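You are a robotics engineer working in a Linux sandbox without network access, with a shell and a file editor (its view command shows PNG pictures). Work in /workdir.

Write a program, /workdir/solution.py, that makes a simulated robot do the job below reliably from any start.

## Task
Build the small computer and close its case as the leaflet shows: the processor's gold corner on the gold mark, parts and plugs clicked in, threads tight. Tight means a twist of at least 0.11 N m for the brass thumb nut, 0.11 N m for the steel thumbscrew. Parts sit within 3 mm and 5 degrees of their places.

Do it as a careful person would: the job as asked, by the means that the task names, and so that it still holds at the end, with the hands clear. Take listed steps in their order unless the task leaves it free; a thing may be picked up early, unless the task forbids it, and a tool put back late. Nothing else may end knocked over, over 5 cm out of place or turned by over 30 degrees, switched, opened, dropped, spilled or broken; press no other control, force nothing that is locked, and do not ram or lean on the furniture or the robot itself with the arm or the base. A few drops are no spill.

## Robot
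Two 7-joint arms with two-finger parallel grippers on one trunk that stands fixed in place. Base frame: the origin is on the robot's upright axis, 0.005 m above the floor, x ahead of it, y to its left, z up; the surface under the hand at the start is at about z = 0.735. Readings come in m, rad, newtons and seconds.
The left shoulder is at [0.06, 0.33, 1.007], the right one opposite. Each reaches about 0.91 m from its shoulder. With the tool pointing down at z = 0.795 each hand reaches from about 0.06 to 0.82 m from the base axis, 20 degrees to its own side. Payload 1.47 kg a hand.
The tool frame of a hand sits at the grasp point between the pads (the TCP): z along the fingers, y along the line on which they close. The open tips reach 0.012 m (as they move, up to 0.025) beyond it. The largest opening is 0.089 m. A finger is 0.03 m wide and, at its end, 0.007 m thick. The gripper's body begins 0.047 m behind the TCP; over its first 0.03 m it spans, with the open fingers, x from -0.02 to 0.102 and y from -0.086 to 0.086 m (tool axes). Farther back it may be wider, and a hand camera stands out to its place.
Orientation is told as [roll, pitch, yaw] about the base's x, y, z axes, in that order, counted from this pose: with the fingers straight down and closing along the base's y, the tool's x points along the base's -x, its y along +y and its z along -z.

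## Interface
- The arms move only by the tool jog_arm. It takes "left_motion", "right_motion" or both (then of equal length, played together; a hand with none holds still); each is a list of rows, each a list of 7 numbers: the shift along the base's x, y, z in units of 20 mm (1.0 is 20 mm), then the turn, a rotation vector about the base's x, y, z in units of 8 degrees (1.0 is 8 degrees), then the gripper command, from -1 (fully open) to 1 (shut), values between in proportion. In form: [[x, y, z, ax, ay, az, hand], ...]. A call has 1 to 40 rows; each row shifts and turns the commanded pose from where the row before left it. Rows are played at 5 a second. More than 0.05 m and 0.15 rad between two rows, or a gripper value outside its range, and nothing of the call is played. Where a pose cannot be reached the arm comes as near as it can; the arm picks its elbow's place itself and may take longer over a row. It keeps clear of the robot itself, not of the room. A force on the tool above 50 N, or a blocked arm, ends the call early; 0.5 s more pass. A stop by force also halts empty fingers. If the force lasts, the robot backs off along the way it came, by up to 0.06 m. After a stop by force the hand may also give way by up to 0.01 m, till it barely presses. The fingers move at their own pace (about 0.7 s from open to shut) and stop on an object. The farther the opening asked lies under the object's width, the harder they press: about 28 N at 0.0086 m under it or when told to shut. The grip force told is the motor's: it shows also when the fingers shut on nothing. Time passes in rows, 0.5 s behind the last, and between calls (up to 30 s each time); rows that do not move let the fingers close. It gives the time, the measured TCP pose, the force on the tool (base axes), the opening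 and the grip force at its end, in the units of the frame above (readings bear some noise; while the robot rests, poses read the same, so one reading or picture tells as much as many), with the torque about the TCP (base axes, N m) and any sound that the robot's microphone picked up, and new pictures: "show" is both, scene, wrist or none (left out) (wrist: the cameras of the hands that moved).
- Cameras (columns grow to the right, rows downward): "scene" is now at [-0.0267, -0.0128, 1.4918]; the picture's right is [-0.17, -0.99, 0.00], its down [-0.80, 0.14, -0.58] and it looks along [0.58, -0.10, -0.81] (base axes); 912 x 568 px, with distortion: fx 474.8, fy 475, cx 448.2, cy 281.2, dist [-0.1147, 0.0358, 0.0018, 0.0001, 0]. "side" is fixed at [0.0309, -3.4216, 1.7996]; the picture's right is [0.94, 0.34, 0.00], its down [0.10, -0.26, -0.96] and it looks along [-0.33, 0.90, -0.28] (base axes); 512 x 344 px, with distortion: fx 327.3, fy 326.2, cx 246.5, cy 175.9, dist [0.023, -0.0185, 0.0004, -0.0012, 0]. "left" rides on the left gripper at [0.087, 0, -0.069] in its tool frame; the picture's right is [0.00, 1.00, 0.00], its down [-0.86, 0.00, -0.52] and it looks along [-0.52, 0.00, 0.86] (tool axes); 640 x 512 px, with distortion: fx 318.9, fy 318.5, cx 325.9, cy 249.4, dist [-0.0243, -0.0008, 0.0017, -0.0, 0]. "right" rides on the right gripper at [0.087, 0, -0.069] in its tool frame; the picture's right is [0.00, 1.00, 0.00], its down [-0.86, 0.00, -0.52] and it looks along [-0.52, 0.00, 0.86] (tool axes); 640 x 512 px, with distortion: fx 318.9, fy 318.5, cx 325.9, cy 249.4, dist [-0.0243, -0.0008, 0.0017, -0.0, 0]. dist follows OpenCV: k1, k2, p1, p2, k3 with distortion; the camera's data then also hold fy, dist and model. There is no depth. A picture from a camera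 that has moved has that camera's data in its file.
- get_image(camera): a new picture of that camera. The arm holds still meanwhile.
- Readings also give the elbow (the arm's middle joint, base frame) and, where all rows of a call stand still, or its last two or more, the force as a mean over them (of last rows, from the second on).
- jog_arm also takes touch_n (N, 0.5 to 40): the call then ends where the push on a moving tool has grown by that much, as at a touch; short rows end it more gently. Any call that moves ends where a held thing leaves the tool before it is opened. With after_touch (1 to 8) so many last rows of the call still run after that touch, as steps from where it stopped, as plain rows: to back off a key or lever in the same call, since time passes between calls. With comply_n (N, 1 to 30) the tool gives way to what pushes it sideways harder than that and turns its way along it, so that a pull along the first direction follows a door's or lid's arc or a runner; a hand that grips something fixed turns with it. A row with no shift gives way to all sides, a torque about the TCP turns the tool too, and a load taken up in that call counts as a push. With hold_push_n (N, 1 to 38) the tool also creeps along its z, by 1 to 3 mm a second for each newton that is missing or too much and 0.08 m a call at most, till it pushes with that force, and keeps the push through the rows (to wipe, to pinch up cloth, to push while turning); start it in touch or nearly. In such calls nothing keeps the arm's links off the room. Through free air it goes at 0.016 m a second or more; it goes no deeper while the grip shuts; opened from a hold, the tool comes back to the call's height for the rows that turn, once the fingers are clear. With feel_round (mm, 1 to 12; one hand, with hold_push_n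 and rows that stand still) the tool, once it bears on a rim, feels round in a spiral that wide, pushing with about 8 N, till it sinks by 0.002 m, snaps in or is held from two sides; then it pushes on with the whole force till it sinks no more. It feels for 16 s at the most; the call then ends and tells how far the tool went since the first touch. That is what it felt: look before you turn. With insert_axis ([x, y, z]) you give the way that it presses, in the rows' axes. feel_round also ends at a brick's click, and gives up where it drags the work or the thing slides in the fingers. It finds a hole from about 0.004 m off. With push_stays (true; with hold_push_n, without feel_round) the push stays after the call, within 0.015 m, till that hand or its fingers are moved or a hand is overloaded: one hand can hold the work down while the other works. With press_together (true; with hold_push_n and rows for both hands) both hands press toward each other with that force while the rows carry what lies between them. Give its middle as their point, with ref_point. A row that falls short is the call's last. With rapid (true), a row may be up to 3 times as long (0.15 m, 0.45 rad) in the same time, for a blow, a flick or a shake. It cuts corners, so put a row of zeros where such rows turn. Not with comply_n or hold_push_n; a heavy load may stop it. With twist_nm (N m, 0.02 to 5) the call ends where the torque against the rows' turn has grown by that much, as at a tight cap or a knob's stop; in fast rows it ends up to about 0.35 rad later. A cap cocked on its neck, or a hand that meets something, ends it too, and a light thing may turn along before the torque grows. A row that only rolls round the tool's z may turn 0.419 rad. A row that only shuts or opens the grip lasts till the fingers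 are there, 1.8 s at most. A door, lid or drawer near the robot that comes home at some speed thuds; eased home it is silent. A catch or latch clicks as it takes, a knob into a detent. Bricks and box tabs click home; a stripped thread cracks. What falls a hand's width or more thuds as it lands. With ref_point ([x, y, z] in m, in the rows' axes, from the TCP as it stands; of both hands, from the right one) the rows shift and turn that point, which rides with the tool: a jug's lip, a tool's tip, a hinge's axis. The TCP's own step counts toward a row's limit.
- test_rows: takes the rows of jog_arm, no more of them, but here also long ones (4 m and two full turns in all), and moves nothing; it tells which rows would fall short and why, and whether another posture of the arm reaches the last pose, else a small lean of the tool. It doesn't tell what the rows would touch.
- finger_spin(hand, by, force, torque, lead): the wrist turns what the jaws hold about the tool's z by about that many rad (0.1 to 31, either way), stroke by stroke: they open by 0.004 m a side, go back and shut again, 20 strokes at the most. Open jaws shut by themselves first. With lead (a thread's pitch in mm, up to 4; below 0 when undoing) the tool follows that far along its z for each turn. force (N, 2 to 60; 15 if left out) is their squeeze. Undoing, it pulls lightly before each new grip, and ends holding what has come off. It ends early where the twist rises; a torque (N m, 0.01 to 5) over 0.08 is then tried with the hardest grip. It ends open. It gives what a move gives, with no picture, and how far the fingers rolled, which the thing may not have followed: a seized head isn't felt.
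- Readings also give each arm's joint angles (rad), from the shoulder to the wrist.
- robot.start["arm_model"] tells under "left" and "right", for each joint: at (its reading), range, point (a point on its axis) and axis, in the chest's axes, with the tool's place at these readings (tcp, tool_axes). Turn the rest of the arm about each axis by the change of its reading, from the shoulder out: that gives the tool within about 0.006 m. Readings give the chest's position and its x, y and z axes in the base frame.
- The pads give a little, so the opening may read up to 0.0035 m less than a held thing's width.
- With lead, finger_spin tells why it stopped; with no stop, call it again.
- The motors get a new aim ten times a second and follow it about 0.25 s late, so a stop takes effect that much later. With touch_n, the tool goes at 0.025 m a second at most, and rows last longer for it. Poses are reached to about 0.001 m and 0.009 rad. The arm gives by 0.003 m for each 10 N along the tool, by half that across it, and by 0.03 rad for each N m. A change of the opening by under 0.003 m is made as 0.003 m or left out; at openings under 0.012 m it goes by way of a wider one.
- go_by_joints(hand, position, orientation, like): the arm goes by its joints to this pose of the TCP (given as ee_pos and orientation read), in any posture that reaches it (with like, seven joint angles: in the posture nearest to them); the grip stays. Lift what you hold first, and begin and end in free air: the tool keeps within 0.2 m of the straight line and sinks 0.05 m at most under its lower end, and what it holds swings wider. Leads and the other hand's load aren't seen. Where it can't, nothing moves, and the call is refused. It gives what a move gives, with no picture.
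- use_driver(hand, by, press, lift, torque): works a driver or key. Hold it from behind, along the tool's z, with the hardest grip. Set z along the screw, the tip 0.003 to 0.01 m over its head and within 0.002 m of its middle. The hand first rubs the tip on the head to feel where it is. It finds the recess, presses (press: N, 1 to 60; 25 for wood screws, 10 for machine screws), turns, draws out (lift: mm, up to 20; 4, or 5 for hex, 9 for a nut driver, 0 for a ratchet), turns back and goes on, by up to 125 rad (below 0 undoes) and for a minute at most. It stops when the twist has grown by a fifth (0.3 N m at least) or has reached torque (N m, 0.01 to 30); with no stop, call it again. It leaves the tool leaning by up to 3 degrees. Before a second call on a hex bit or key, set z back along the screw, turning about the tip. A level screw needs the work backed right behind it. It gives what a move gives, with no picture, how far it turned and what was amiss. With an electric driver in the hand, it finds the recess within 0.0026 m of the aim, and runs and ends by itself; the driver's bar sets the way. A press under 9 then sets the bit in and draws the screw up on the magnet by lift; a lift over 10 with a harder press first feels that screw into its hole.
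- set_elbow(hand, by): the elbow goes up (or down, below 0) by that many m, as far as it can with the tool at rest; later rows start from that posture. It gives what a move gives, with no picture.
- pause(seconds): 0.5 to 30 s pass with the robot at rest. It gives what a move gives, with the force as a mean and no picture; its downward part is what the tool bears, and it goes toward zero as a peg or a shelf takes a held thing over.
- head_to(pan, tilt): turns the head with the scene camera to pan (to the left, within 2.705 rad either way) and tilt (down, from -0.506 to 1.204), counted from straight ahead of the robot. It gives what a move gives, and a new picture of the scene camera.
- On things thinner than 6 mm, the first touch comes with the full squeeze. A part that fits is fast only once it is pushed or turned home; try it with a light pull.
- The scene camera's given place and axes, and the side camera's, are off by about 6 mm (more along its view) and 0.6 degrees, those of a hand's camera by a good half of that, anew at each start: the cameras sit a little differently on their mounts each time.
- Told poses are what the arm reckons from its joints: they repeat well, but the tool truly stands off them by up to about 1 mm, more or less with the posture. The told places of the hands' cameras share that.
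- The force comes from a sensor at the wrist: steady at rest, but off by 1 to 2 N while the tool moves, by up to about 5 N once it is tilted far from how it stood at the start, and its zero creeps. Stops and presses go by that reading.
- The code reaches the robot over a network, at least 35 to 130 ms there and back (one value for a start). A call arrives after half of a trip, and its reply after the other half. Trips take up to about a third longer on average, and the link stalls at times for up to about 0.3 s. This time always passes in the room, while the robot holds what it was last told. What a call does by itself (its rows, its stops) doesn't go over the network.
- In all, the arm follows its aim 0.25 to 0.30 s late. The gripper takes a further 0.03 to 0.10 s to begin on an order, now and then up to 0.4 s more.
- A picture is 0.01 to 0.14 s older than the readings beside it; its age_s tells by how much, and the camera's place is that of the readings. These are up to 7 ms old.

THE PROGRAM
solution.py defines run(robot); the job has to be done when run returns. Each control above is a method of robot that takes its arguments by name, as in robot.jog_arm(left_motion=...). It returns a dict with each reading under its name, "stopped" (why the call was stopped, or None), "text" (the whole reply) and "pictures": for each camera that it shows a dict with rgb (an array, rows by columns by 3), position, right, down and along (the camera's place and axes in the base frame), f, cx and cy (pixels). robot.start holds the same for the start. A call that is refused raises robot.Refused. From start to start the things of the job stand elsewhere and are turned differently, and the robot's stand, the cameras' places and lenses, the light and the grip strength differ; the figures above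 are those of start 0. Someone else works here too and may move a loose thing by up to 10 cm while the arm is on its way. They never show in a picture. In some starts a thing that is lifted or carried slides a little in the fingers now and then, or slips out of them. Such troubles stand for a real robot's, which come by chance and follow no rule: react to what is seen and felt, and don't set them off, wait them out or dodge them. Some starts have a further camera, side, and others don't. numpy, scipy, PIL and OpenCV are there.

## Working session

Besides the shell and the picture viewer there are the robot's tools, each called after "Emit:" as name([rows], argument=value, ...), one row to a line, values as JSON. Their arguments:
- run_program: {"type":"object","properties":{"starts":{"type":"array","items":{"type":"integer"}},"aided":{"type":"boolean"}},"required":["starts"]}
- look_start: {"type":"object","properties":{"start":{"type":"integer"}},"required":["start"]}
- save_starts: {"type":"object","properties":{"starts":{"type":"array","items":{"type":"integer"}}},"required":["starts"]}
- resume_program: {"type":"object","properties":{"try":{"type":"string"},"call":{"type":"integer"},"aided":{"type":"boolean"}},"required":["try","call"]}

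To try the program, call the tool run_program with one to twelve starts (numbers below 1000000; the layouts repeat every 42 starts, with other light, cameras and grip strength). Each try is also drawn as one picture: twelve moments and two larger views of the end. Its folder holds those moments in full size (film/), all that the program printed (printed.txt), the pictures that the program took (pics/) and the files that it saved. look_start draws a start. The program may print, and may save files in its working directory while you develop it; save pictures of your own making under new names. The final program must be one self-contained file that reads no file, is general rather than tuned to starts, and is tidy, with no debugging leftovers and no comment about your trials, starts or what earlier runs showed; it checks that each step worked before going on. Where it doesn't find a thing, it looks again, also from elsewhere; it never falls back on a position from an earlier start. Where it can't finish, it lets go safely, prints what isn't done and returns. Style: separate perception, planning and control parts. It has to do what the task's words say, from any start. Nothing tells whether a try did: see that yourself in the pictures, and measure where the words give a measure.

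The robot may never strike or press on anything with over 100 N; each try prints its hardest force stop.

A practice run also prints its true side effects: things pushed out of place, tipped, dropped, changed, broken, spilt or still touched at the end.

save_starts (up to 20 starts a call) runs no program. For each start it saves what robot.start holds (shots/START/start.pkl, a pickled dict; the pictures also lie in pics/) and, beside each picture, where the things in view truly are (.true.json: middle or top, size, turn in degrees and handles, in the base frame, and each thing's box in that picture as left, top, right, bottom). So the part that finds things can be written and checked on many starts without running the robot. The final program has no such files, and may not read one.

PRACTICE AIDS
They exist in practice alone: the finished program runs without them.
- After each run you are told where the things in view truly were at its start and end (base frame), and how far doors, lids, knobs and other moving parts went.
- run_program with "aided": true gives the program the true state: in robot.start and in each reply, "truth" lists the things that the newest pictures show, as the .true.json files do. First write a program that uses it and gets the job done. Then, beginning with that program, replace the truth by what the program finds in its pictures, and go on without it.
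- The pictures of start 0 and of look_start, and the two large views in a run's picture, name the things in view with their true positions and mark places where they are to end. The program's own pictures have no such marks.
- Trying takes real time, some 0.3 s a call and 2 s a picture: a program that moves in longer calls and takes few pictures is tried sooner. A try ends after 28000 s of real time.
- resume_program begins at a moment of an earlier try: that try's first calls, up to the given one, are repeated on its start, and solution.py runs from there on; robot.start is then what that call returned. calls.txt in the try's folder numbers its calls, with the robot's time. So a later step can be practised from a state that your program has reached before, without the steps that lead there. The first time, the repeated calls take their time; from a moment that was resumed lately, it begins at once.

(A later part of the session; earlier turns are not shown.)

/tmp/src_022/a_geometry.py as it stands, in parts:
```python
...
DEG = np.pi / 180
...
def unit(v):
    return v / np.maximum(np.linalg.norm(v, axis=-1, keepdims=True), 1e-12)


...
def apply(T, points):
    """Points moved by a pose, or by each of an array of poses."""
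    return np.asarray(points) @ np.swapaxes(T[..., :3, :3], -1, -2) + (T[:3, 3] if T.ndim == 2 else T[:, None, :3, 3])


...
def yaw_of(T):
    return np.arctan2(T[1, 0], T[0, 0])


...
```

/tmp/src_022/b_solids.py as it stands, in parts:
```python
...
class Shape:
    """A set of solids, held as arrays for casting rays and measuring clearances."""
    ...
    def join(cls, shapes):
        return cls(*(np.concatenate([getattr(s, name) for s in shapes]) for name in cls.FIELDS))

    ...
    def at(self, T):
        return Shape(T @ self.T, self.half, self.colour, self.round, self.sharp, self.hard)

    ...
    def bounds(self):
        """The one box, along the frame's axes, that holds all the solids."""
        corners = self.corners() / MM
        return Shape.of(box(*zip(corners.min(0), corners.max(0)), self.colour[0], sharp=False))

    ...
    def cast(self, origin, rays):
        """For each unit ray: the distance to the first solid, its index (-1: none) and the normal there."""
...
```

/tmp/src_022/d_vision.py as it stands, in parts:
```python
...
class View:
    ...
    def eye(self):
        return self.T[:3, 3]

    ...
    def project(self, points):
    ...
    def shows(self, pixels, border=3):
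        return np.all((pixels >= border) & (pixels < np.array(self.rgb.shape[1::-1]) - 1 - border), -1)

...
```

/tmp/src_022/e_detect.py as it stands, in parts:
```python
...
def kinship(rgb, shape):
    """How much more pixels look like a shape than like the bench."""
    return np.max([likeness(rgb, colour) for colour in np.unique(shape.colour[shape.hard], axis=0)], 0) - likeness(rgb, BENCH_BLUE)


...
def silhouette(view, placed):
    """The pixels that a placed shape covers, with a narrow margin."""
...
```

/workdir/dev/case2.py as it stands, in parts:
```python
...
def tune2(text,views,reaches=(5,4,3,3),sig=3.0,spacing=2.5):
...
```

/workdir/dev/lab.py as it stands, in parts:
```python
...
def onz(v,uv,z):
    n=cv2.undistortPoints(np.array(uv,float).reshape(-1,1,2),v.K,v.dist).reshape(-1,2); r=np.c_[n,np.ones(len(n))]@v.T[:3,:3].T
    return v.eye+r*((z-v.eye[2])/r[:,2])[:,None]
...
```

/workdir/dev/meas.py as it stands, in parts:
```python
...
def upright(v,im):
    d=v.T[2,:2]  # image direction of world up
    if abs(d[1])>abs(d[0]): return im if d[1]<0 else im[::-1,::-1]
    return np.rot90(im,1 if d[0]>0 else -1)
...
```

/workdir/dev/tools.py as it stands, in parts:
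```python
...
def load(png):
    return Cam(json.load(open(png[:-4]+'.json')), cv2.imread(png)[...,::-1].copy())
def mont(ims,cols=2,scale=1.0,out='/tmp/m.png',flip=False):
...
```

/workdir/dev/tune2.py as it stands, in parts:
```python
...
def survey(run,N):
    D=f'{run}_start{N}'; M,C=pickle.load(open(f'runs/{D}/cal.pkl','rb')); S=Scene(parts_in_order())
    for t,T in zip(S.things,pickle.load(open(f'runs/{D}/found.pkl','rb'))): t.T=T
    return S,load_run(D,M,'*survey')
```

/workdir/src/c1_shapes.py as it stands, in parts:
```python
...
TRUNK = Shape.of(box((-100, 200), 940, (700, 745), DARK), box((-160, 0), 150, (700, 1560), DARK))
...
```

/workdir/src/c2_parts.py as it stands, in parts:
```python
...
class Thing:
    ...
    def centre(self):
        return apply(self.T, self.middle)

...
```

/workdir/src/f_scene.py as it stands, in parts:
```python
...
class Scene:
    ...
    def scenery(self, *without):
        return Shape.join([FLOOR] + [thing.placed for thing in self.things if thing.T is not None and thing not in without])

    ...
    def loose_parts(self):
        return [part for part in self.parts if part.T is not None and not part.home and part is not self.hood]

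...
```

```bash
cd /workdir; grep -n -A3 -B3 "search cooler" runs/023_start56/log.txt | cut -c1-260 | head -70
```

```text
47-calibrate 20 [0.65 0.63 0.61 0.65 0.69 0.62 0.61 0.64 0.66 0.72 0.72 0.75 0.74 0.7  0.75 0.66 0.69 0.69 0.62 0.6 ] touch [ 0.2 -0.2] rms 1.15 [ 0.08  0.07  0.06  0.05 -0.14  0.08 -0.26  2.34  2.56  3.07 -8.83 -0.14 -3.16  0.24 -0.79  1.01  2.11  4.29]
48-  spots [([735, -257], 0.21), ([551, 458], 0.2), ([349, -313], 0.18), ([729, -621], 0.18), ([766, -454], 0.18), ([708, 325], 0.15)]
49-  swept [([688, 325], 0.06), ([344, -307], 0.04), ([533, 478], 0.04), ([721, -240], 0.03)]
50:search cooler (0.06 s0.10 c0.30 p0.00 n366 [687. 325. 766.]) (0.05 s0.11 c0.18 p0.00 n593 [ 344. -306.  765.]) (0.03 s0.08 c0.05 p0.00 n538 [534. 480. 765.])
51-  swept [([703, 325], 0.09), ([548, 475], 0.06), ([335, -310], 0.05), ([715, -254], 0.05)]
52:search cooler (0.08 s0.10 c0.53 p0.00 n345 [704. 325. 766.]) (0.06 s0.09 c0.30 p0.00 n445 [544. 481. 766.])
53-  swept [([720, 325], 0.1), ([531, 475], 0.07), ([332, -305], 0.07), ([733, -271], 0.05)]
54:search cooler (0.08 s0.09 c0.52 p0.00 n438 [718. 325. 775.]) (0.07 s0.12 c0.28 p0.00 n367 [536. 474. 775.]) (0.05 s0.07 c0.48 p0.00 n497 [ 329. -301.  774.])
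55-  spots [([683, 152], 0.12), ([418, 145], 0.08), ([290, -353], 0.08), ([481, 429], 0.08), ([812, 150], 0.06), ([322, -213], 0.06)]
56-  swept [([688, 149], 0.3), ([270, -368], 0.04), ([302, -193], 0.04), ([400, 140], 0.02)]
57-search case fan (0.48 s0.65 c0.44 p0.00 n1485 [687. 149. 758.])
--
426-      #372 t=630.9 R go_  p [ 562.5 -672.9  915.9] err [0.7 0.2 0. ] F [ 1.4 -1.2 -0.6] w 0.0   q [-0.81  0.74  0.04  1.16  0.46  1.52  1.  ]
427-  spots [([735, -257], 0.22), ([504, -470], 0.17), ([400, -456], 0.17), ([776, -463], 0.16), ([347, -312], 0.16), ([643, -497], 0.15)]
428-  swept [([727, -260], 0.03), ([364, -307], 0.03), ([394, -436], 0.03), ([654, -500], 0.03)]
429:search cooler (0.10 s0.11 c0.67 p0.00 n435 [ 392. -437.  765.]) (0.04 s0.08 c0.20 p0.00 n414 [ 362. -312.  765.]) (0.03 s0.05 c0.21 p0.00 n520 [ 726. -260.  765.])
430-  swept [([727, -260], 0.06), ([518, -450], 0.05), ([657, -494], 0.05), ([335, -298], 0.04)]
431:search cooler (0.06 s0.11 c0.22 p0.00 n400 [ 519. -447.  765.]) (0.05 s0.06 c0.55 p0.00 n424 [ 727. -261.  765.]) (0.04 s0.07 c0.24 p0.00 n312 [ 660. -496.  765.])
432-  swept [([657, -485], 0.08), ([367, -295], 0.06), ([397, -436], 0.05), ([521, -450], 0.05)]
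433:search cooler (0.08 s0.10 c0.49 p0.00 n312 [ 370. -299.  774.]) (0.04 s0.12 c0.05 p0.00 n226 [ 655. -484.  774.]) (0.04 s0.08 c0.19 p0.00 n350 [ 400. -436.  774.])
434-FAILED <run_path>.Failed: the cooler was not found
435-      #374 t=637.5 R go_  p [ 400.  -429.7 1130. ] err [-0.   0.3 -0. ] F [ 1.5 -0.8 -0.1] w 0.0   q [-0.21 -0.4  -0.05  1.96 -0.02  1.57 -0.27]
436-      #375 t=639.5 L go_  p [475.3 358.1 947.6] err [ 0.3  0.2 -0.3] F [-0.3 -0.1  0.1] w 0.0   q [-0.3  -0.41  0.23  2.64  0.25  0.51 -0.26]
--
450-      #398 t=671.2 R go_  p [ 561.3 -673.4  915.6] err [-0.5 -0.3 -0.3] F [ 1.6 -1.  -0.4] w 0.0   q [-0.81  0.74  0.04  1.18  0.46  1.51  1.  ]
451-  spots [([738, -258], 0.22), ([507, -279], 0.18), ([504, -470], 0.17), ([410, -452], 0.16), ([646, -498], 0.15), ([794, -464], 0.15)]
452-  swept [([524, -259], 0.05), ([785, -453], 0.03), ([395, -432], 0.03), ([718, -275], 0.03)]
453:search cooler (0.03 s0.06 c0.15 p0.00 n231 [ 524. -260.  765.]) (0.01 s0.02 c0.14 p0.00 n349 [ 787. -450.  765.])
454-  swept [([527, -259], 0.05), ([518, -450], 0.05), ([643, -492], 0.04), ([735, -264], 0.04)]
455:search cooler (0.08 s0.15 c0.26 p0.00 n401 [ 518. -446.  765.]) (0.06 s0.07 c0.60 p0.00 n231 [ 527. -262.  765.]) (0.05 s0.08 c0.30 p0.00 n347 [ 641. -493.  765.])
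456-  swept [([646, -483], 0.08), ([404, -432], 0.06), ([524, -259], 0.06), ([718, -278], 0.05)]
457:search cooler (0.15 s0.16 c0.61 p0.00 n220 [ 527. -256.  774.]) (0.05 s0.06 c0.61 p0.00 n420 [ 403. -435.  774.]) (0.04 s0.10 c0.05 p0.00 n244 [ 647. -481.  774.])
458-FAILED <run_path>.Failed: the cooler was not found
459-      #400 t=678.3 R go_  p [ 400.  -430.7 1130.1] err [-0.  -0.7  0.1] F [ 1.2 -0.9 -0.1] w 0.0   q [-0.22 -0.4  -0.05  1.96 -0.02  1.57 -0.27]
460-      #401 t=680.4 L go_  p [ 475.2  358.  1147.5] err [ 0.2  0.1 -0.4] F [-0.2 -0.5  0.3] w 0.0   q [-0.1  -0.51  0.01  2.14  0.04  1.11 -0.1 ]
--
470-      #420 t=704.8 R go_  p [ 561.4 -672.9  916. ] err [-0.4  0.2  0.1] F [ 1.3 -1.1 -0.6] w 0.0   q [-0.81  0.74  0.04  1.18  0.46  1.51  1.  ]
471-  spots [([402, -457], 0.25), ([732, -256], 0.22), ([352, -317], 0.19), ([488, -473], 0.17), ([776, -460], 0.16), ([646, -498], 0.16)]
472-  swept [([372, -300], 0.05), ([715, -236], 0.05), ([654, -500], 0.03), ([391, -440], 0.03)]
473:search cooler (0.09 s0.09 c0.70 p0.00 n468 [ 654. -501.  765.]) (0.03 s0.07 c0.18 p0.00 n343 [ 373. -302.  765.]) (0.02 s0.04 c0.21 p0.00 n314 [ 712. -236.  765.])
474-  swept [([346, -314], 0.07), ([712, -254], 0.06), ([654, -498], 0.05), ([420, -451], 0.04)]
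475:search cooler (0.08 s0.10 c0.53 p0.00 n343 [ 347. -314.  765.]) (0.04 s0.08 c0.28 p0.00 n325 [ 657. -499.  765.]) (0.04 s0.05 c0.54 p0.00 n302 [ 710. -254.  765.])
476-  swept [([629, -478], 0.09), ([332, -308], 0.07), ([408, -437], 0.05), ([718, -239], 0.05)]
477:search cooler (0.08 s0.09 c0.54 p0.00 n434 [ 335. -308.  774.]) (0.05 s0.10 c0.25 p0.00 n348 [ 408. -436.  774.]) (0.05 s0.15 c0.05 p0.00 n249 [ 629. -476.  774.])
478-FAILED <run_path>.Failed: the cooler was not found
479-      #422 t=711.6 R go_  p [ 399.5 -430.3 1130.3] err [-0.5 -0.3  0.3] F [ 1.1 -1.5  0. ] w 0.0   q [-0.22 -0.39 -0.05  1.96 -0.02  1.58 -0.27]
480-      #423 t=713.3 L go_  p [ 475.5  357.  1027.7] err [ 0.5 -0.9 -0.2] F [-0.5 -0.6  0.4] w 0.0   q [-0.05 -0.5  -0.02  2.48  0.03  0.76 -0.09]
--
492-      #444 t=743.7 R go_  p [ 562.1 -673.4  915.4] err [ 0.3 -0.3 -0.5] F [ 1.4 -0.7 -0.8] w 0.0   q [-0.8   0.74  0.03  1.16  0.47  1.52  1.  ]
493-  spots [([735, -257], 0.22), ([402, -460], 0.18), ([776, -463], 0.17), ([485, -475], 0.17), ([352, -317], 0.16), ([732, -622], 0.13)]
494-  swept [([349, -308], 0.04), ([419, -463], 0.03), ([727, -260], 0.03), ([476, -480], 0.03)]
495:search cooler (0.04 s0.05 c0.66 p0.00 n429 [ 420. -463.  765.]) (0.04 s0.09 c0.19 p0.00 n436 [ 351. -310.  765.]) (0.01 s0.03 c0.18 p0.00 n525 [ 726. -265.  765.])
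496-  swept [([727, -260], 0.06), ([715, -602], 0.05), ([405, -448], 0.04), ([343, -302], 0.04)]
497:search cooler (0.06 s0.06 c0.56 p0.00 n423 [ 727. -261.  765.]) (0.04 s0.07 c0.20 p0.00 n413 [ 404. -450.  765.]) (0.01 s0.02 c0.59 p0.00 n303 [ 714. -601.  765.])
498-  swept [([357, -297], 0.07), ([718, -277], 0.04), ([476, -458], 0.04), ([422, -440], 0.04)]
499:search cooler (0.09 s0.11 c0.47 p0.00 n344 [ 354. -295.  774.]) (0.04 s0.06 c0.31 p0.00 n373 [ 478. -459.  774.]) (0.02 s0.03 c0.51 p0.00 n430 [ 715. -276.  774.])
500-FAILED <run_path>.Failed: the cooler was not found
501-      #446 t=751.2 R go_  p [ 400.  -430.2 1130.3] err [-0.  -0.2  0.3] F [ 1.  -1.3  0. ] w 0.0   q [-0.22 -0.4  -0.05  1.96 -0.02  1.57 -0.26]
502-      #447 t=753.2 L go_  p [475.7 357.7 947.7] err [ 0.7 -0.2 -0.2] F [ 0.1 -0.5  0.5] w 0.0   q [-0.3  -0.41  0.23  2.63  0.23  0.52 -0.25]
--
516-      #470 t=786.8 R go_  p [ 561.3 -673.6  915.7] err [-0.5 -0.5 -0.2] F [ 1.2 -1.  -0.7] w 0.0   q [-0.82  0.74  0.05  1.18  0.46  1.51  1.  ]
517-  spots [([735, -257], 0.21), ([507, -279], 0.18), ([405, -458], 0.17), ([497, -475], 0.16), ([347, -309], 0.15), ([659, -519], 0.14)]
518-  swept [([527, -259], 0.05), ([367, -307], 0.04), ([715, -274], 0.03), ([408, -460], 0.03)]
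519:search cooler (0.03 s0.06 c0.18 p0.00 n236 [ 531. -261.  765.]) (0.02 s0.05 c0.16 p0.00 n421 [ 366. -308.  765.])
520-  swept [([527, -259], 0.05), ([405, -446], 0.05), ([367, -295], 0.04), ([733, -263], 0.04)]
521:search cooler (0.07 s0.08 c0.59 p0.00 n228 [ 528. -262.  765.]) (0.05 s0.08 c0.41 p0.00 n314 [ 371. -297.  765.]) (0.04 s0.08 c0.20 p0.00 n412 [ 405. -448.  765.])
522-  swept [([487, -288], 0.06), ([362, -292], 0.05), ([665, -514], 0.05), ([388, -460], 0.05)]
523:search cooler (0.15 s0.15 c0.71 p0.00 n272 [ 486. -288.  774.]) (0.08 s0.10 c0.54 p0.00 n351 [ 365. -295.  774.]) (0.05 s0.09 c0.24 p0.00 n333 [ 662. -515.  774.])
524-  swept [([469, -296], 0.12), ([465, -279], 0.1), ([467, -279], 0.1), ([469, -282], 0.07)]
525:search cooler (0.39 s0.37 c0.74 p0.00 n239 [ 468. -284.  799.]) (0.35 s0.35 c0.72 p0.00 n154 [ 467. -281.  802.]) (0.26 s0.27 c0.67 p0.00 n185 [ 462. -283.  785.])
```

```bash
cd /workdir; cat dev/t_spots.py; echo ------; sed -n 1,60p dev/tune2.py | cut -c1-220; echo -----; cat dev/lab.py | cut -c1-200; ls runs/023_start56 | head -40 | tr '\n' ' '; grep -n "COOLER" src/c1_shapes.py src/c2_parts.py | cut -c1-250
```

```text
exec(open('/workdir/dev/lab.py').read())
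cv2.setNumThreads(1); log=lambda *a:None
RUNS={int(r.split('start')[1]):os.path.basename(r) for r in sorted(glob.glob('runs/00[68]_*')+glob.glob('runs/01[67]_*'))}
for i in map(int,sys.argv[1:]):
    M,F=pickle.load(open(f'known/{i}.pkl','rb')); V=load_run(RUNS[i],M,'*survey')+load_run(RUNS[i],M,'*cal'); S=Scene(parts_in_order()); K={}
    for t,T in zip(S.things,F):
        if isinstance(t,Part) and not t.home and t is not S.hood: K[t]=T
        else: t.T=T
    o='%2d'%i
    for p in sorted(K,key=lambda p:-np.prod(p.bounds.half)):
        hiding=Shape.join([TRUNK,S.scenery(p,S.bench)[1:]]); z=p.shape.at(p.rests()[0]).centre[:,2].max()
        grid=apply(S.bench.T,np.dstack(np.broadcast_arrays(*np.ogrid[0:0.6:0.003,-1.24:-0.01:0.003],z)))
        L=[]; log=lambda a,b:L.extend(b)
        colour_spots(p.shape,np.median(p.bounds.half),grid,V,hiding,8)
        true=[apply(T,q.middle)[:2]*1e3 for q,T in K.items() if q.shape is p.shape and T is not None]
        ok=[any(np.linalg.norm(np.array(xy)-t)<p.size*1e3 for t in true) for xy,s in L]
        if 'front' not in p.name and ('right' not in p.name or K[p] is None): o+=' | '+p.name[-4:]+' '+''.join('x' if k else '.' for k in ok)+' %.2f/%.2f'%(min([s for (xy,s),k in zip(L,ok) if k],default=0),max([s for (xy,s),k in zip(L,ok) if not k],default=0))+(str(L[:2]) if not any(ok) else '')
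        p.T=K[p]
    print(o)
------
exec(open('/workdir/dev/lab.py').read())
import re
def tune(text,groups,reaches=(7,5,4,3),sig=2.0,spacing=3,view_sig=(0.4,0.05)):
    """groups: [F, views, scenery, free sigmas(6; mm, deg)]"""
    p=[]
    def sub(m): p.append(float(m.group(1))); return 'p[%d]'%(len(p)-1)
    code=re.sub(r'~(-?[\d.]+)',sub,text); p=np.array(p); p0=p.copy(); cc=compile(code,'m','exec'); U=np.repeat((MM,DEG),3)
    def build(p):
        g=dict(globals(),p=p); exec(cc,g); return g['S']
    n=len(p); nv=sum(len(g[1]) for g in groups); x=np.zeros(n+6*len(groups)+6*nv)
    prior=1/np.concatenate([[sig]*n]+[np.maximum(g[3],1e-3) for g in groups]+[np.repeat(view_sig,3)]*nv)**2
    for reach in reaches:
        p=p0+x[:n]; S=build(p); S2=[build(p+0.01*e) for e in np.eye(n)]; blocks=[]; k=n+6*len(groups)
        for gi,(F0,views,sc,_) in enumerate(groups):
            for v in views:
                idx=np.r_[:n,n+6*gi:n+6*gi+6,k:k+6]; k+=6; F=twisted(F0,(x[idx[-12:-6]]+x[idx[-6:]])*U); e=Edges(v,S.at(F),sc,spacing)
                if len(e.points)<20: continue
                own=e.owners; P=apply(inverse(F),e.points); J6=e.jacobian(F); u=np.einsum('nji,nj->ni',S.R[own],P-S.centre[own])/S.half[own]
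                J=np.c_[np.array([np.sum((np.einsum('nij,nj->ni',s.R[own],u*s.half[own])+s.centre[own]-P)*J6[:,:3],1)/0.01 for s in S2]).T,J6*U,J6*U]
                blocks.append((idx,J,e.weight,*peaks(e.response(reach))))
        step=0*x
        for width in np.geomspace(reach/2,max(0.7,reach/5),5):
            H=np.diag(prior); b=-prior*x; sup=np.zeros(2); own=np.zeros((2,n))
            for idx,J,w,pl,st in blocks:
                rows=np.arange(len(J)); r=pl-(J@step[idx])[:,None]; pull=st/(1+(r/width)**2)**2; m=pull.argmax(1); W=J.T*(pull[rows,m]*w)*0.2; H[np.ix_(idx,idx)]+=W@J; b[idx]+=W@pl[rows,m]
                ok=(st*(abs(r)<0.8)).max(1); sup+=ok@w,w.sum(); a=abs(J[:,:n])>0.2; own+=(ok*w)@a,w@a
            step=np.linalg.solve(H,b)
        x=x+step
    p=p0+x[:n]; sd=np.sqrt(np.diag(np.linalg.inv(H))); print('support %.3f'%(sup[0]/sup[1]))
    print(re.sub(r'p\[(\d+)\]',lambda m:(lambda k:'%.1f'%p[k]+('{%+.1f s%.1f%s}'%(x[k],own[0,k]/(own[1,k]+1e-9),'?'*int(sd[k]>0.25))))(int(m.group(1))),code))
    return build(p),x[n:n+6*len(groups)].reshape(-1,6)
def survey(run,N):
    D=f'{run}_start{N}'; M,C=pickle.load(open(f'runs/{D}/cal.pkl','rb')); S=Scene(parts_in_order())
    for t,T in zip(S.things,pickle.load(open(f'runs/{D}/found.pkl','rb'))): t.T=T
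    return S,load_run(D,M,'*survey')
-----
import glob,os,sys,pickle,time
os.makedirs('/tmp/t',exist_ok=True); os.chdir('/tmp/t')
for _f in sorted(glob.glob('/workdir/src/*.py'))+['/workdir/dev/devlog.py']: exec(compile(open(_f).read(),_f,'exec'))
os.chdir('/workdir'); sys.path.insert(0,'/workdir/dev')
from tools import mont
np.set_printoptions(precision=2,suppress=True,linewidth=200,legacy='1.25')
log=print
def load_view(f,mounts=None):
    d=pickle.load(open(f,'rb')); v=View.__new__(View); v.touch=None; v.__dict__.update(d); v.blinds=Shape(*d['blinds']); v.mount=np.eye(4) if mounts is None else mounts[v.side]; v.name=os.path.basenam
def load_run(run,mounts=None,pat='*'):
    return sorted((load_view(f,mounts) for f in glob.glob(f'/workdir/runs/{run}/v_{pat}.pkl')),key=lambda v:v.n)
def gam(im,g=0.7): return (255*(im/255.)**g).astype(np.uint8)
def upright(v,im):
    d=v.T[2,:2] if v.T[2,2]>-0.95 else v.T[0,:2]
    if abs(d[1])>abs(d[0]): return np.ascontiguousarray(im if d[1]<0 else im[::-1,::-1])
    return np.ascontiguousarray(np.rot90(im,1 if d[0]>0 else -1))
def onz(v,uv,z):
    n=cv2.undistortPoints(np.array(uv,float).reshape(-1,1,2),v.K,v.dist).reshape(-1,2); r=np.c_[n,np.ones(len(n))]@v.T[:3,:3].T
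    return v.eye+r*((z-v.eye[2])/r[:,2])[:,None]
def overlay(v,S,scenery,scale=3,g=0.7,crop=None,pad=8,size=None,dots=True):
    e=Edges(v,S,scenery,2.5)
    if not len(e.points): crop=crop or (0,0,640,512)
    x0,y0,x1,y1=crop or (*np.maximum(e.pixels.min(0)-pad,0).astype(int),*(e.pixels.max(0)+pad).astype(int))
    if size: scale=size/max(x1-x0,y1-y0)
    im=cv2.resize(gam(v.rgb[y0:y1,x0:x1,::-1],g),None,fx=scale,fy=scale,interpolation=cv2.INTER_CUBIC)
    if len(e.points) and dots:
        pl,st=peaks(e.response(3)); ok=(st*(abs(pl)<0.8)).max(1)>0.4
        for q,o in zip((e.pixels-(x0,y0)+.5)*scale-.5,ok): cv2.circle(im,tuple((q*8).astype(int)),7 if scale>1.5 else 3,(255,255,0) if o else (255,0,255),-1,cv2.LINE_8,3)
    return upright(v,im)
cal.pkl calls.txt f_069_processor.pkl f_069_processor_holder.pkl f_074_processor.pkl f_100_processor.pkl f_1014_right-memory-module.pkl f_1014_right-memory-module_holder.pkl f_1025_right-memory-module.pkl f_1048_right-memory-module.pkl f_105_processor.pkl f_1062_sound-card.pkl f_1062_sound-card_holder.pkl f_1089_sound-card.pkl f_1094_sound-card.pkl f_1103_sound-card.pkl f_1116_sound-card.pkl f_1119_sound-card.pkl f_1137_sound-card.pkl f_1151_network-card.pkl f_1151_network-card_holder.pkl f_1163_network-card.pkl f_1166_network-card.pkl f_1186_network-card.pkl f_1197_network-card.pkl f_1218_network-card.pkl f_1233_case-fan.pkl f_1238_case-fan.pkl f_1245_case-fan.pkl f_1262_case-fan.pkl f_1279_case-fan.pkl f_1295_data-plug.pkl f_1300_data-plug.pkl f_1305_data-plug.pkl f_1316_data-plug.pkl f_1319_data-plug.pkl f_1331_data-plug.pkl f_1345_power-plug.pkl f_134_processor.pkl f_1350_power-plug.pkl src/c1_shapes.py:100:COOLER = Shape.of(box(58, 57, (3, 25.5), ZINC), box(58, 58, (25.5, 39.8), BLACK), box(36, 36, (0, 3), ORANGE, sharp=False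),
src/c2_parts.py:117:    cooler = Part("cooler", COOLER, (upright, overturned, (90, 0)), seat=shift_mm(-3, 53.8, 27), depth=12.2 * MM, twins=turns(2),
```

```bash
cd /workdir; sed -n 100,103p src/c1_shapes.py; grep -n "BENCH_BLUE\b.*=\|^ZINC\|ZINC.*=" src/c*.py | head -5 | cut -c1-250; cat > /tmp/a.py <<'E'
exec(open('/workdir/dev/tune2.py').read())
S,V=survey('023',56)
P=np.array([0.524,0.24,S.level+0.02])
ims=[]
for v in V:
    u=v.project(P[None])[0]
    if v.shows(u[None])[0]:
        x,y=u.astype(int); im=v.rgb[max(0,y-90):y+90,max(0,x-90):x+90,::-1]
        ims.append(cv2.resize(upright(v,im),None,fx=1.6,fy=1.6))
print(len(ims))
import inspect; print(inspect.signature(mont))
mont(ims[:6],'/tmp/m.png',3) if 0 else None
pickle.dump(ims,open('/tmp/ims.pkl','wb'))
E
OMP_NUM_THREADS=1 python /tmp/a.py; grep -n -A12 "def mont" dev/tools.py
```

```text
COOLER = Shape.of(box(58, 57, (3, 25.5), ZINC), box(58, 58, (25.5, 39.8), BLACK), box(36, 36, (0, 3), ORANGE, sharp=False),
                  box(106, 16, (1.5, 3.2), STEEL), spot(44, 0, 3.2, 5), spot(-44, 0, 3.2, 5), spot(0, 0, 39.8, 22, DARK))
HEAT_SINK = Shape.of(box(32, 32, (0, 4), COPPER), *(box(32, span(y, 1.4), (4, 19.7), COPPER) for y in np.linspace(-15.3, 15.3, 8)))
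NUT = Shape.of(rod(0, 0, (0, 38.6), 8, BRASS), rod(0, 0, (38.6, 48.8), 18, BRASS))
src/c0_gripper.py:3:BRASS, ORANGE, BENCH_BLUE, ZINC = (175, 130, 45), (180, 100, 40), (125, 170, 205), (105, 108, 105)
src/c1_shapes.py:100:COOLER = Shape.of(box(58, 57, (3, 25.5), ZINC), box(58, 58, (25.5, 39.8), BLACK), box(36, 36, (0, 3), ORANGE, sharp=False),
12
(ims, cols=2, scale=1.0, out='/tmp/m.png', flip=False)
19:def mont(ims,cols=2,scale=1.0,out='/tmp/m.png',flip=False):
20-    ims=[cv2.imread(i) if isinstance(i,str) else i for i in ims]
21-    if flip: ims=[i[::-1,::-1] for i in ims]
22-    ims=[cv2.resize(i,None,fx=scale,fy=scale,interpolation=cv2.INTER_CUBIC if scale>1 else cv2.INTER_AREA) for i in ims]
23-    ims=[i if i.ndim==3 else cv2.cvtColor(i,cv2.COLOR_GRAY2BGR) for i in ims]
24-    h=max(i.shape[0] for i in ims); w=max(i.shape[1] for i in ims); rows=-(-len(ims)//cols)
25-    M=np.zeros((rows*h,cols*w,3),np.uint8)
26-    for k,i in enumerate(ims): M[k//cols*h:k//cols*h+i.shape[0],k%cols*w:k%cols*w+i.shape[1]]=i
27-    cv2.imwrite(out,M)
28-def truth(i):
29-    T={}
30-    for f in glob.glob(f'/workdir/shots/{i}/pics/*.true.json'):
31-        for t in json.load(open(f))['things']: T[(t['name'],tuple(t['centre']))]=t
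```

```bash
cd /workdir; python -c "
import sys,pickle; sys.path.insert(0,'dev')
from tools import mont
mont(pickle.load(open('/tmp/ims.pkl','rb'))[:6],3)"
```

```text
(no output)
```

View /tmp/m.png

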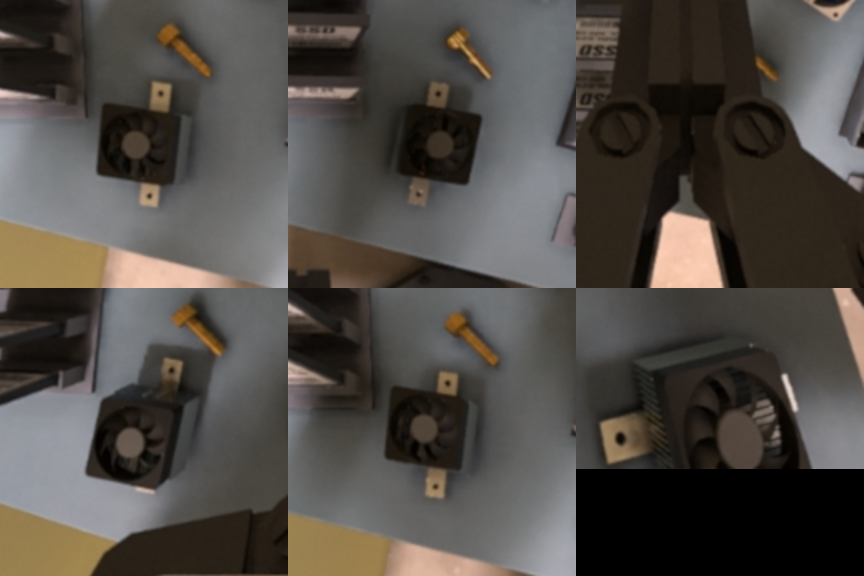

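```bash
cd /workdir; cat src/d_vision.py; cat src/c0_gripper.py | head -8
```

```text
# ======================================================================================
# Perception: pictures, and fitting shapes to the edges in them
# ======================================================================================

LUMA = np.array([0.3, 0.5, 0.2], np.float32)


class View:
    """A picture of a hand's camera. `mount` is that camera's calibrated error, shared by its views."""

    def __init__(self, picture, mount, blinds, joints=None):
        self.rgb = np.ascontiguousarray(picture["rgb"], np.uint8)
        axes = np.array([picture["right"], picture["down"], picture["along"]]).T
        self.told = pose(Rotation.from_matrix(axes).as_matrix(), picture["position"])
        self.K = np.array([[picture["f"], 0, picture["cx"]], [0, picture.get("fy", picture["f"]), picture["cy"]], [0, 0, 1]])
        self.dist = np.array(picture.get("dist", np.zeros(5)), float)
        self.mount, self.blinds, self.joints = mount, blinds, joints
        self.touch = None  # where the finger tips were, if they touched the board meanwhile

    @classmethod
    def imagined(cls, T):
        """A blank view from a camera pose, for telling what would be in sight."""
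        blank = dict(zip(("right", "down", "along", "position"), T[:3].T), rgb=np.zeros((512, 640, 3), np.uint8), f=320, cx=320, cy=256)
        return cls(blank, np.eye(4), FLOOR[:0])

    @property
    def T(self):
        return self.told @ self.mount

    @property
    def eye(self):
        return self.T[:3, 3]

    def correct(self, change):
        self.told, self.blinds = change @ self.told, self.blinds.at(change)

    def project(self, points):
        local = apply(inverse(self.T), points)
        x, y = np.moveaxis(np.clip(local[..., :2] / np.maximum(local[..., 2:], 1e-4), -1.6, 1.6), -1, 0)
        k1, k2, p1, p2 = self.dist[:4]
        r2 = x * x + y * y
        bulge = 1 + k1 * r2 + k2 * r2 * r2
        return np.stack([self.K[0, 0] * (x * bulge + 2 * p1 * x * y + p2 * (r2 + 2 * x * x)) + self.K[0, 2],
                         self.K[1, 1] * (y * bulge + p1 * (r2 + 2 * y * y) + 2 * p2 * x * y) + self.K[1, 2]], -1)

    def shows(self, pixels, border=3):
        return np.all((pixels >= border) & (pixels < np.array(self.rgb.shape[1::-1]) - 1 - border), -1)

    def sample(self, pixels):
        """Colours at a two-dimensional array of pixels."""
        low, high = np.maximum(pixels.min((0, 1)) - 3, 0).astype(int), (pixels.max((0, 1)) + 4).astype(int)
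        smooth = cv2.GaussianBlur(self.rgb[low[1]:high[1], low[0]:high[0]].astype(np.float32), (0, 0), 0.6)
        return cv2.remap(smooth, (pixels - low).astype(np.float32), None, cv2.INTER_LINEAR, borderMode=cv2.BORDER_REPLICATE)


class Edges:
    """The edges of a placed shape that one view shows, with the change of colour expected across each."""
    STEP = 0.5

    def __init__(self, view, shape, scenery, spacing):
        eye, focal = view.eye, view.K[0, 0]
        points, tangents, owners = shape.outline(eye, spacing / focal)
        keep = view.shows(view.project(points)) & (np.abs(np.sum(unit(points - eye) * tangents, 1)) < 0.95)
        points, tangents, owners = points[keep], tangents[keep], owners[keep]
        depth = np.linalg.norm(points - eye, axis=1)
        rays = unit(points - eye)
        across = unit(np.cross(rays, tangents))
        world = Shape.join([shape, scenery, view.blinds])
        distance, index, normal = (a.reshape(2, len(points), *a.shape[1:]) for a in
                                   world.cast(eye, np.concatenate([rays + s * across / focal for s in (-0.2, 0.2)])))
        colour = world.colour[index] * (0.62 + 0.38 * normal[..., 2:])
        contrast = 2 * (colour[1] - colour[0]) / (colour.sum(0) + 40) * (index.min(0) >= 0)[:, None]
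        keep = ((distance.min(0) > depth * (1 - 3 / focal)) & (index == owners).any(0)
                & ((np.abs(contrast).max(1) > 0.15) | (np.sum(normal[0] * normal[1], 1) < 0.5)))
        self.view, self.points, self.owners, self.contrast = view, points[keep], owners[keep], contrast[keep]
        self.inward = np.diff((index[:, keep] < len(shape)).astype(int), axis=0)[0]
        self.pixels = view.project(self.points)
        self.along = unit(view.project(self.points + tangents[keep] * 1e-4) - self.pixels)
        self.normal = self.along[:, ::-1] * (1, -1)
        gain = np.sum((view.project(self.points + across[keep] * 1e-4) - self.pixels) * self.normal, 1) / 1e-4
        self.normal *= np.sign(gain)[:, None]
        self.pull = across[keep] * np.abs(gain)[:, None]
        self.weight = np.clip(np.abs(self.contrast).max(1) / 0.6, 0.35, 1)

    def jacobian(self, T):
        """Pixels that each edge moves across itself for a shift and turn of the shape in its own frame."""
        pull = self.pull @ T[:3, :3]
        return np.c_[pull, np.cross(apply(inverse(T), self.points), pull)]

    def response(self, reach):
        """How much the picture looks like each edge at offsets of up to `reach` pixels across it."""
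        count = int(reach / self.STEP) + 1
        if not len(self.points):
            return np.zeros((0, 2 * count - 1), np.float32)
        line = self.pixels[:, None] + self.normal[:, None] * (np.arange(-count, count + 1) * self.STEP)[:, None]
        profile = self.view.sample(np.concatenate([line + s * self.along[:, None] for s in (-1, 0, 1)], 1))
        profile = profile.reshape(len(line), 3, -1, 3).mean(1)
        slope = (profile[:, 2:] - profile[:, :-2]) / (profile.mean(1, keepdims=True) + 20)
        light, expected = slope @ LUMA, self.contrast @ LUMA
        light = np.where(np.abs(expected)[:, None] > 0.55, np.maximum(light * np.sign(expected)[:, None], 0), 0.7 * np.abs(light))
        tint = self.contrast - self.contrast.mean(1, keepdims=True)
        tint /= np.maximum(np.linalg.norm(tint, axis=1, keepdims=True), 0.25)
        return np.maximum(light + np.einsum("nsc,nc->ns", slope, tint), 0).astype(np.float32)


def twisted(T, twist):
    return rigid(T @ pose(turn(twist[3:])[:3, :3], twist[:3]))


def twist_between(A, B):
    D = inverse(A) @ B
    return np.r_[D[:3, 3], rotvec_of(D)]


def freedom(T, shifts, turns, frame=None):
    """How far a pose may be off (mm along, degrees about a frame's axes), as twists in its own frame."""
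    local = inverse(T) @ (shift(*T[:3, 3]) if frame is None else frame)
    axes, origin = local[:3, :3].T, local[:3, 3]
    twists = np.block([[axes, np.zeros((3, 3))], [np.cross(origin, axes), axes]])
    sizes = np.r_[np.broadcast_to(shifts, 3) * MM, np.broadcast_to(turns, 3) * DEG]
    return (twists * sizes[:, None])[sizes > 0]


def peaks(response):
    """Offsets (pixels) and strengths (0 to 1) of the local maxima in rows of edge responses."""
    before, here, after = response[:, :-2], response[:, 1:-1], response[:, 2:]
    is_peak = (here > before) & (here >= after)
    nudge = np.clip((after - before) / (2 * np.maximum(2 * here - before - after, 1e-6)), -0.5, 0.5)
    offsets = (np.arange(here.shape[1]) - here.shape[1] // 2 + nudge) * Edges.STEP
    return offsets, is_peak * here ** 2 / (here ** 2 + 0.05 ** 2)


@dataclass
class Fit:
    """A fitted pose; support is the share of the expected edges that the pictures show in place."""
    T: np.ndarray
    support: float = 0.0
    count: int = 0
    covariance: np.ndarray = None
    colour: float = 0.0
    presence: float = 0.0
    doubts: int = 0

    @property
    def merit(self):
        return self.support * (0.3 + self.colour) * (1 + 0.7 * self.presence) * min(1, self.count / 80) * 0.85 ** self.doubts


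def search_edges(edges, T, free, tries):
    """The offsets (in units of the freedom, up to two) at which the edges best meet the pictures."""
    J = np.concatenate([e.jacobian(T) for e in edges]) @ free.T
    weight = np.concatenate([e.weight for e in edges])
    sway = np.sqrt(np.mean(J ** 2, 0))
    reach = float(np.clip(2.2 * np.linalg.norm(J, axis=1).max(), 4, 45))
    response = np.concatenate([e.response(reach) for e in edges])
    thin = slice(None, None, 1 + len(J) // 400)
    J, weight, response = J[thin].astype(np.float32), weight[thin].astype(np.float32), response[thin]
    response = response / (response + 0.08)
    response -= 0.6 * ndimage.uniform_filter1d(response, 17, axis=1)
    rows, random = np.arange(len(J)) * response.shape[1], np.random.default_rng(0)
    offsets = np.vstack([np.zeros(len(free)), random.uniform(-2, 2, (2500, len(free)))])
    mesh = (np.prod(np.maximum(4 * sway, 1)) / len(offsets)) ** (1 / max(1, np.sum(4 * sway > 1)))
    for blur in (max(mesh, 1), max(mesh / 2, 0.7), max(mesh / 4, 0.4)):
        table = ndimage.maximum_filter1d(response, 1 + 2 * int(blur), axis=1).ravel()
        cells = np.clip(offsets.astype(np.float32) @ J.T / Edges.STEP + response.shape[1] / 2, 0, response.shape[1] - 1)
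        ranked, best = offsets[np.argsort(-(table[cells.astype(np.int32) + rows] @ weight))[:200]], []
        while len(ranked) and len(best) < 6:
            best.append(ranked[0])
            ranked = ranked[np.linalg.norm((ranked - ranked[0]) * sway, axis=1) > max(1.2, blur)]
        scatter = random.normal(size=(150 * len(best), len(free))) * np.minimum(0.7 * blur / (sway + 1e-6), 0.7)
        offsets = np.vstack([best, np.clip(np.repeat(best, 150, 0) + scatter, -2.3, 2.3)])
    return best[:tries]


def settle_edges(edges, T, free, offset, reach):
    """Robust least squares from an offset: the step to take, the support and the step's covariance."""
    J = np.concatenate([e.jacobian(T) for e in edges]) @ free.T
    weight = np.concatenate([e.weight for e in edges])
    places, strength = peaks(np.concatenate([e.response(reach) for e in edges]))
    step, rows = np.zeros(len(free)), np.arange(len(J))
    for width in np.geomspace(reach / 2.5, 0.6, 6):
        pull = strength / (1 + ((places - (J @ step)[:, None]) / width) ** 2) ** 2
        nearest = pull.argmax(1)
        weighted = J.T * (pull[rows, nearest] * weight) * 2
        information = weighted @ J + np.eye(len(free))
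        step = np.linalg.solve(information, weighted @ places[rows, nearest] - offset)
    met = strength * np.exp(-((places - (J @ step)[:, None]) / 0.9) ** 4)
    return step, met.max(1) @ weight / weight.sum(), np.linalg.inv(information)


def fit_shape(shape, guess, free, views, scenery, spacing=4.0, tries=1):
    """The pose near a guess, within the given freedom, at which the shape's edges meet the pictures."""
    def edges_at(offset):
        T = twisted(guess, offset @ free)
        edges = [Edges(view, shape.at(T), scenery, spacing) for view in views]
        return T, edges, sum(len(e.points) for e in edges)

    best = Fit(guess)
    T, edges, count = edges_at(np.zeros(len(free)))
    if count < 10:
        return best
    for offset in search_edges(edges, T, free, tries) if tries else [np.zeros(len(free))]:
        for reach in (5, 3):
            T, edges, count = edges_at(offset)
            if count < 10:
                break
            step, support, covariance = settle_edges(edges, T, free, offset, reach)
            offset = offset + step
        else:
            if support > best.support:
                best = Fit(twisted(guess, offset @ free), support, count, free.T @ covariance @ free)
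    return best
BLACK, DARK, GREY, STEEL, WHITE = (22, 22, 22), (48, 48, 50), (135, 138, 148), (150, 150, 145), (215, 212, 200)
BOARD_GREEN, CARD_GREEN, RED, BLUE = (25, 70, 38), (30, 100, 50), (175, 35, 32), (45, 90, 175)
BRASS, ORANGE, BENCH_BLUE, ZINC = (175, 130, 45), (180, 100, 40), (125, 170, 205), (105, 108, 105)

NICKEL, COPPER = (150, 142, 125), (105, 60, 20)
WIDEST = 0.0888
CAMERA_ON_TOOL = facing((-0.517, 0, 0.856), Y, (0.087, 0, -0.069))
```

```bash
cd /workdir; cat > /tmp/a.py <<'E'
exec(open('/workdir/dev/tune2.py').read())
cv2.setNumThreads(1)
out={}
for run in ('018','022','023'):
  for d in sorted(glob.glob(f'runs/{run}_start*')):
    N=int(d.split('start')[1])
    try: S,V=survey(run,N)
    except Exception as e: print(N,e); continue
    parts=dict(bench=S.bench.placed,hood=S.hood.placed,leaf=S.leaflet.placed)
    rest=S.scenery(S.bench,S.hood,S.leaflet)
    o='%2d'%N
    for side in ('left','right'):
        acc={k:[] for k in list(parts)+['fing']}
        for v in V:
            if v.side!=side: continue
            uv=np.stack(np.meshgrid(np.arange(20,620,20.),np.arange(20,500,20.)),-1).reshape(-1,2)
            r=unit(onz(v,uv,v.eye[2]-1)-v.eye)
            W=Shape.join(list(parts.values())+[v.blinds,rest]); dist,idx,nrm=W.cast(v.eye,r); c=np.cumsum([0]+[len(p) for p in parts.values()]+[len(v.blinds)])
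            rgb=v.rgb[uv[:,1].astype(int),uv[:,0].astype(int)]
            for j,k in enumerate(acc): acc[k].append(rgb[(idx>=c[j])&(idx<c[j+1])&((nrm[:,2]>0.9)|(k=='fing'))])
        m={k:np.median(np.concatenate(a),0) if sum(map(len,a)) else np.zeros(3) for k,a in acc.items()}
        out[N,side]=m
        o+=' | '+' '.join('%s %3d %3d %3d'%(k[0],*x) for k,x in m.items())
    print(o)
pickle.dump(out,open('/tmp/casts.pkl','wb'))
E
OMP_NUM_THREADS=1 python /tmp/a.py
```

```text
22 | b 117 141 142 h  71  66  52 l 115 102  68 f  39  35  25 | b 115 132 152 h  52  49  46 l 101  92  74 f  37  34  27
23 | b 114 130 130 h  68  62  53 l   0   0   0 f  41  37  26 | b  93 115 112 h  52  55  50 l  79  80  56 f  35  35  25
24 | b 124 134 166 h  69  62  59 l   0   0   0 f  36  33  27 | b  99 121 142 h  42  43  39 l  37  40  33 f  29  29  22
25 | b  98 125 129 h  53  56  48 l  85  83  62 f  33  33  26 | b  99 120 123 h  49  48  43 l  78  73  52 f  34  32  22
26 | b 116 147 153 h  50  52  46 l   0   0   0 f  33  32  25 | b 118 146 144 h  47  48  41 l  65  63  41 f  33  33  22
27 | b 103 135 135 h  52  55  42 l  80  82  57 f  32  33  22 | b 122 146 161 h  52  52  48 l  81  76  54 f  39  37  27
28 | b  95 116 114 h  55  52  42 l 111  97  65 f  37  33  23 | b  84 115 107 h  43  44  36 l  69  65  41 f  36  35  24
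29 | b 103 124 123 h  55  54  46 l  54  63  53 f  39  37  26 | b 110 125 133 h  50  46  42 l  83  74  55 f  38  34  24
30 | b 100 118 128 h  52  49  47 l  98  87  65 f  34  31  25 | b  77  99 100 h  36  38  36 l  41  39  27 f  22  23  18
31 | b  82 106  96 h  51  54  40 l  65  66  44 f  32  33  21 | b  98 113 104 h  50  48  40 l  99  88  64 f  36  33  23
42 | b  97 136 141 h  47  47  44 l  93  87  68 f  33  33  27 | b 100 139 137 h  44  44  41 l  66  63  48 f  30  29  22
43 | b 102 128 133 h  58  59  49 l   0   0   0 f  33  32  22 | b 105 121 126 h  47  46  40 l  87  78  53 f  31  29  21
44 | b  92 108 125 h  53  51  47 l  84  79  60 f  30  28  21 | b  93 116 135 h  43  45  43 l  63  60  46 f  33  33  27
45 | b 109 123 144 h  61  56  52 l   0   0   0 f  32  30  25 | b 126 143 155 h  57  54  49 l   0   0   0 f  38  35  24
46 | b 110 122 144 h  58  55  53 l   0   0   0 f  31  29  22 | b 101 119 121 h  42  40  32 l  78  71  45 f  32  29  19
47 | b 108 128 139 h  58  56  49 l   0   0   0 f  34  32  25 | b 121 146 160 h  55  53  48 l  58  51  35 f  36  33  23
48 | b  93 121 110 h  57  56  44 l  96  93  67 f  36  36  26 | b 101 122 121 h  56  52  46 l  90  83  63 f  40  37  28
49 | b 101 122 130 h  66  64  53 l   0   0   0 f  31  31  23 | b 104 128 147 h  52  53  48 l  64  68  54 f  40  40  30
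50 | b 104 125 130 h  55  54  45 l   0   0   0 f  34  33  23 | b 100 120 132 h  50  50  43 l  66  60  34 f  33  31  21
51 | b 129 154 167 h  72  69  59 l 106  98  69 f  44  41  29 | b 125 147 160 h  56  53  45 l 101  96  80 f  39  36  25
52 | b 145 174 182 h  62  61  55 l  97  92  68 f  34  33  26 | b 147 168 169 h  54  51  42 l  96  84  61 f  40  37  26
53 | b 109 123 123 h  50  48  42 l  87  79  62 f  34  30  25 | b 122 143 134 h  51  50  43 l  68  64  44 f  35  33  24
54 | b 118 119 122 h  62  50  39 l  96  75  50 f  40  32  20 | b 124 128 126 h  53  45  38 l  84  68  45 f  40  33  21
55 | b 126 128 134 h  62  52  42 l 109  82  47 f  36  28  16 | b 135 154 159 h  58  56  47 l  66  58  35 f  39  35  23
56 | b 107 109 110 h  56  47  41 l 126 104  88 f  37  30  23 | b 133 155 153 h  64  63  56 l 109 100  76 f  45  42  32
57 | b 106 132 131 h  67  63  50 l 104  94  64 f  36  33  23 | b  96 121 130 h  44  43  39 l  68  66  55 f  34  31  25
58 | b 103 126 133 h  48  46  37 l   0   0   0 f  34  32  22 | b 107 132 138 h  48  48  41 l  82  77  51 f  38  37  25
59 | b  88  91  99 h  52  47  44 l  99  82  66 f  31  26  19 | b  89 102  97 h  50  49  40 l  73  68  43 f  34  32  21
60 | b 103 134 159 h  63  64  52 l 239 247 230 f  33  34  25 | b 106 141 164 h  49  55  51 l  92  99  72 f  31  35  25
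61 | b 140 153 168 h  72  64  57 l  56  49  32 f  41  37  28 | b 129 146 151 h  57  53  47 l  71  68  50 f  40  36  24
62 | b 101 130 153 h  55  55  51 l   0   0   0 f  29  29  23 | b  94 110 125 h  47  45  44 l  45  44  40 f  33  30  24
63 | b 100 118 125 h  53  52  45 l  39  47  39 f  31  29  21 | b  90 114 125 h  37  39  34 l  54  54  40 f  31  32  24
64 | b 109 137 148 h  54  57  53 l   0   0   0 f  61  65  64 | b 112 133 136 h  44  43  38 l  94  84  59 f  33  32  23
65 | b 100 117 130 h  53  50  45 l   0   0   0 f  35  32  25 | b 118 153 155 h  66  71  66 l  94  92  72 f  41  42  33
```

```bash
cd /workdir; cat > /tmp/a.py <<'E'
exec(open('/workdir/dev/tune2.py').read())
S,V=survey('023',56)
for t in S.things: 
    if t.T is not None and not getattr(t,'home',None): print(t.name,(t.centre*1e3).round(), round(yaw_of(t.T)/DEG))
E
OMP_NUM_THREADS=1 python /tmp/a.py; sed -n 28,46p runs/023_start56/log.txt | grep -v "#" | cut -c1-200
```

```text
case [595. -70. 807.] -14
bench [708. -79. 731.] -14
leaflet [986. 193. 874.] -19
tray [421. -30. 754.] -14
card holder [808. 305. 758.] -4
disk holder [607. 342. 760.] -1
rear thumb nut [ 352. -279.  752.] 61
front thumb nut [600. 206. 753.] 45
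heat sink [550. 467. 755.] 116
case fan [687. 149. 758.] 0
hood [ 536. -454.  821.] -107
left thumbscrew [ 372. -222.  754.] -63
right thumbscrew [451. -30. 754.] 90
calibrate 18 [0.65 0.63 0.61 0.65 0.68 0.62 0.61 0.64 0.65 0.72 0.73 0.75 0.74 0.65 0.72 0.66 0.69 0.69] touch [] rms 1.04 [-2.22  3.44 -3.19  0.2  -0.13 -2.57 -0.51  2.29  2.39  2.71 -8.46 -0.02 -2.9
  swept [([535, -452], 0.34), ([467, -490], 0.21), ([571, -521], 0.19)]
search hood (0.60 s0.61 c0.69 p0.00 n5157 [ 536. -454.  821.]) (0.08 s0.08 c0.66 p0.00 n4877 [ 536. -454.  821.]) (0.07 s0.09 c0.50 p0.00 n4831 [ 467. -490.  821.])
  swept [([986, 194], 0.27)]
search leaflet (0.60 s0.57 c0.76 p0.00 n374 [986. 192. 874.])
  swept [([422, -29], 0.16)]
search tray (0.42 s0.41 c0.71 p0.00 n1151 [421. -30. 754.])
  swept [([606, 343], 0.2)]
search disk holder (0.49 s0.52 c0.65 p0.00 n1476 [607. 342. 760.])
  swept [([806, 303], 0.21)]
search card holder (0.38 s0.51 c0.45 p0.00 n1073 [808. 305. 758.])
```

```bash
cd /workdir; cat > /tmp/a.py <<'E'
exec(open('/workdir/dev/tune2.py').read())
S,V=survey('023',56)
p=S.parts[1]
for q in S.loose_parts(): q.T=None
hiding=Shape.join([TRUNK,S.scenery(p,S.bench)[1:]]); z=p.shape.at(p.rests[0]).centre[:,2].max(); print(z,np.unique(p.shape.colour[p.shape.hard],axis=0),p.bounds.half)
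grid=apply(S.bench.T,np.dstack(np.broadcast_arrays(*np.ogrid[0:0.6:0.003,-1.24:-0.01:0.003],z)))
total, weight = np.zeros((2, *grid.shape[:2])); im=np.zeros((*grid.shape[:2],3))
for view in V:
    pixels = view.project(grid).astype(np.float32)
    seen = cv2.remap(np.uint8(~silhouette(view, Shape.join([view.blinds, hiding]))), pixels, None, cv2.INTER_NEAREST) > 0
    rgb, steep = cv2.remap(view.rgb, pixels, None, cv2.INTER_LINEAR)[seen], unit(view.eye - grid[seen])[:, 2] ** 8
    total[seen] += steep * kinship(rgb, p.shape); weight[seen] += steep; im[seen]+=rgb*steep[:,None]
val=total/(weight+1e-6)
mont([(im/(weight[...,None]+1e-6))[::-1,::-1,::-1].astype(np.uint8),np.clip(128+127*val,0,255).astype(np.uint8)[::-1,::-1]],1,2)
E
OMP_NUM_THREADS=1 python /tmp/a.py
```

```text
0.039825 [[ 22  22  22]
 [105 108 105]
 [150 150 145]
 [180 100  40]] [[0.05 0.03 0.02]]
```

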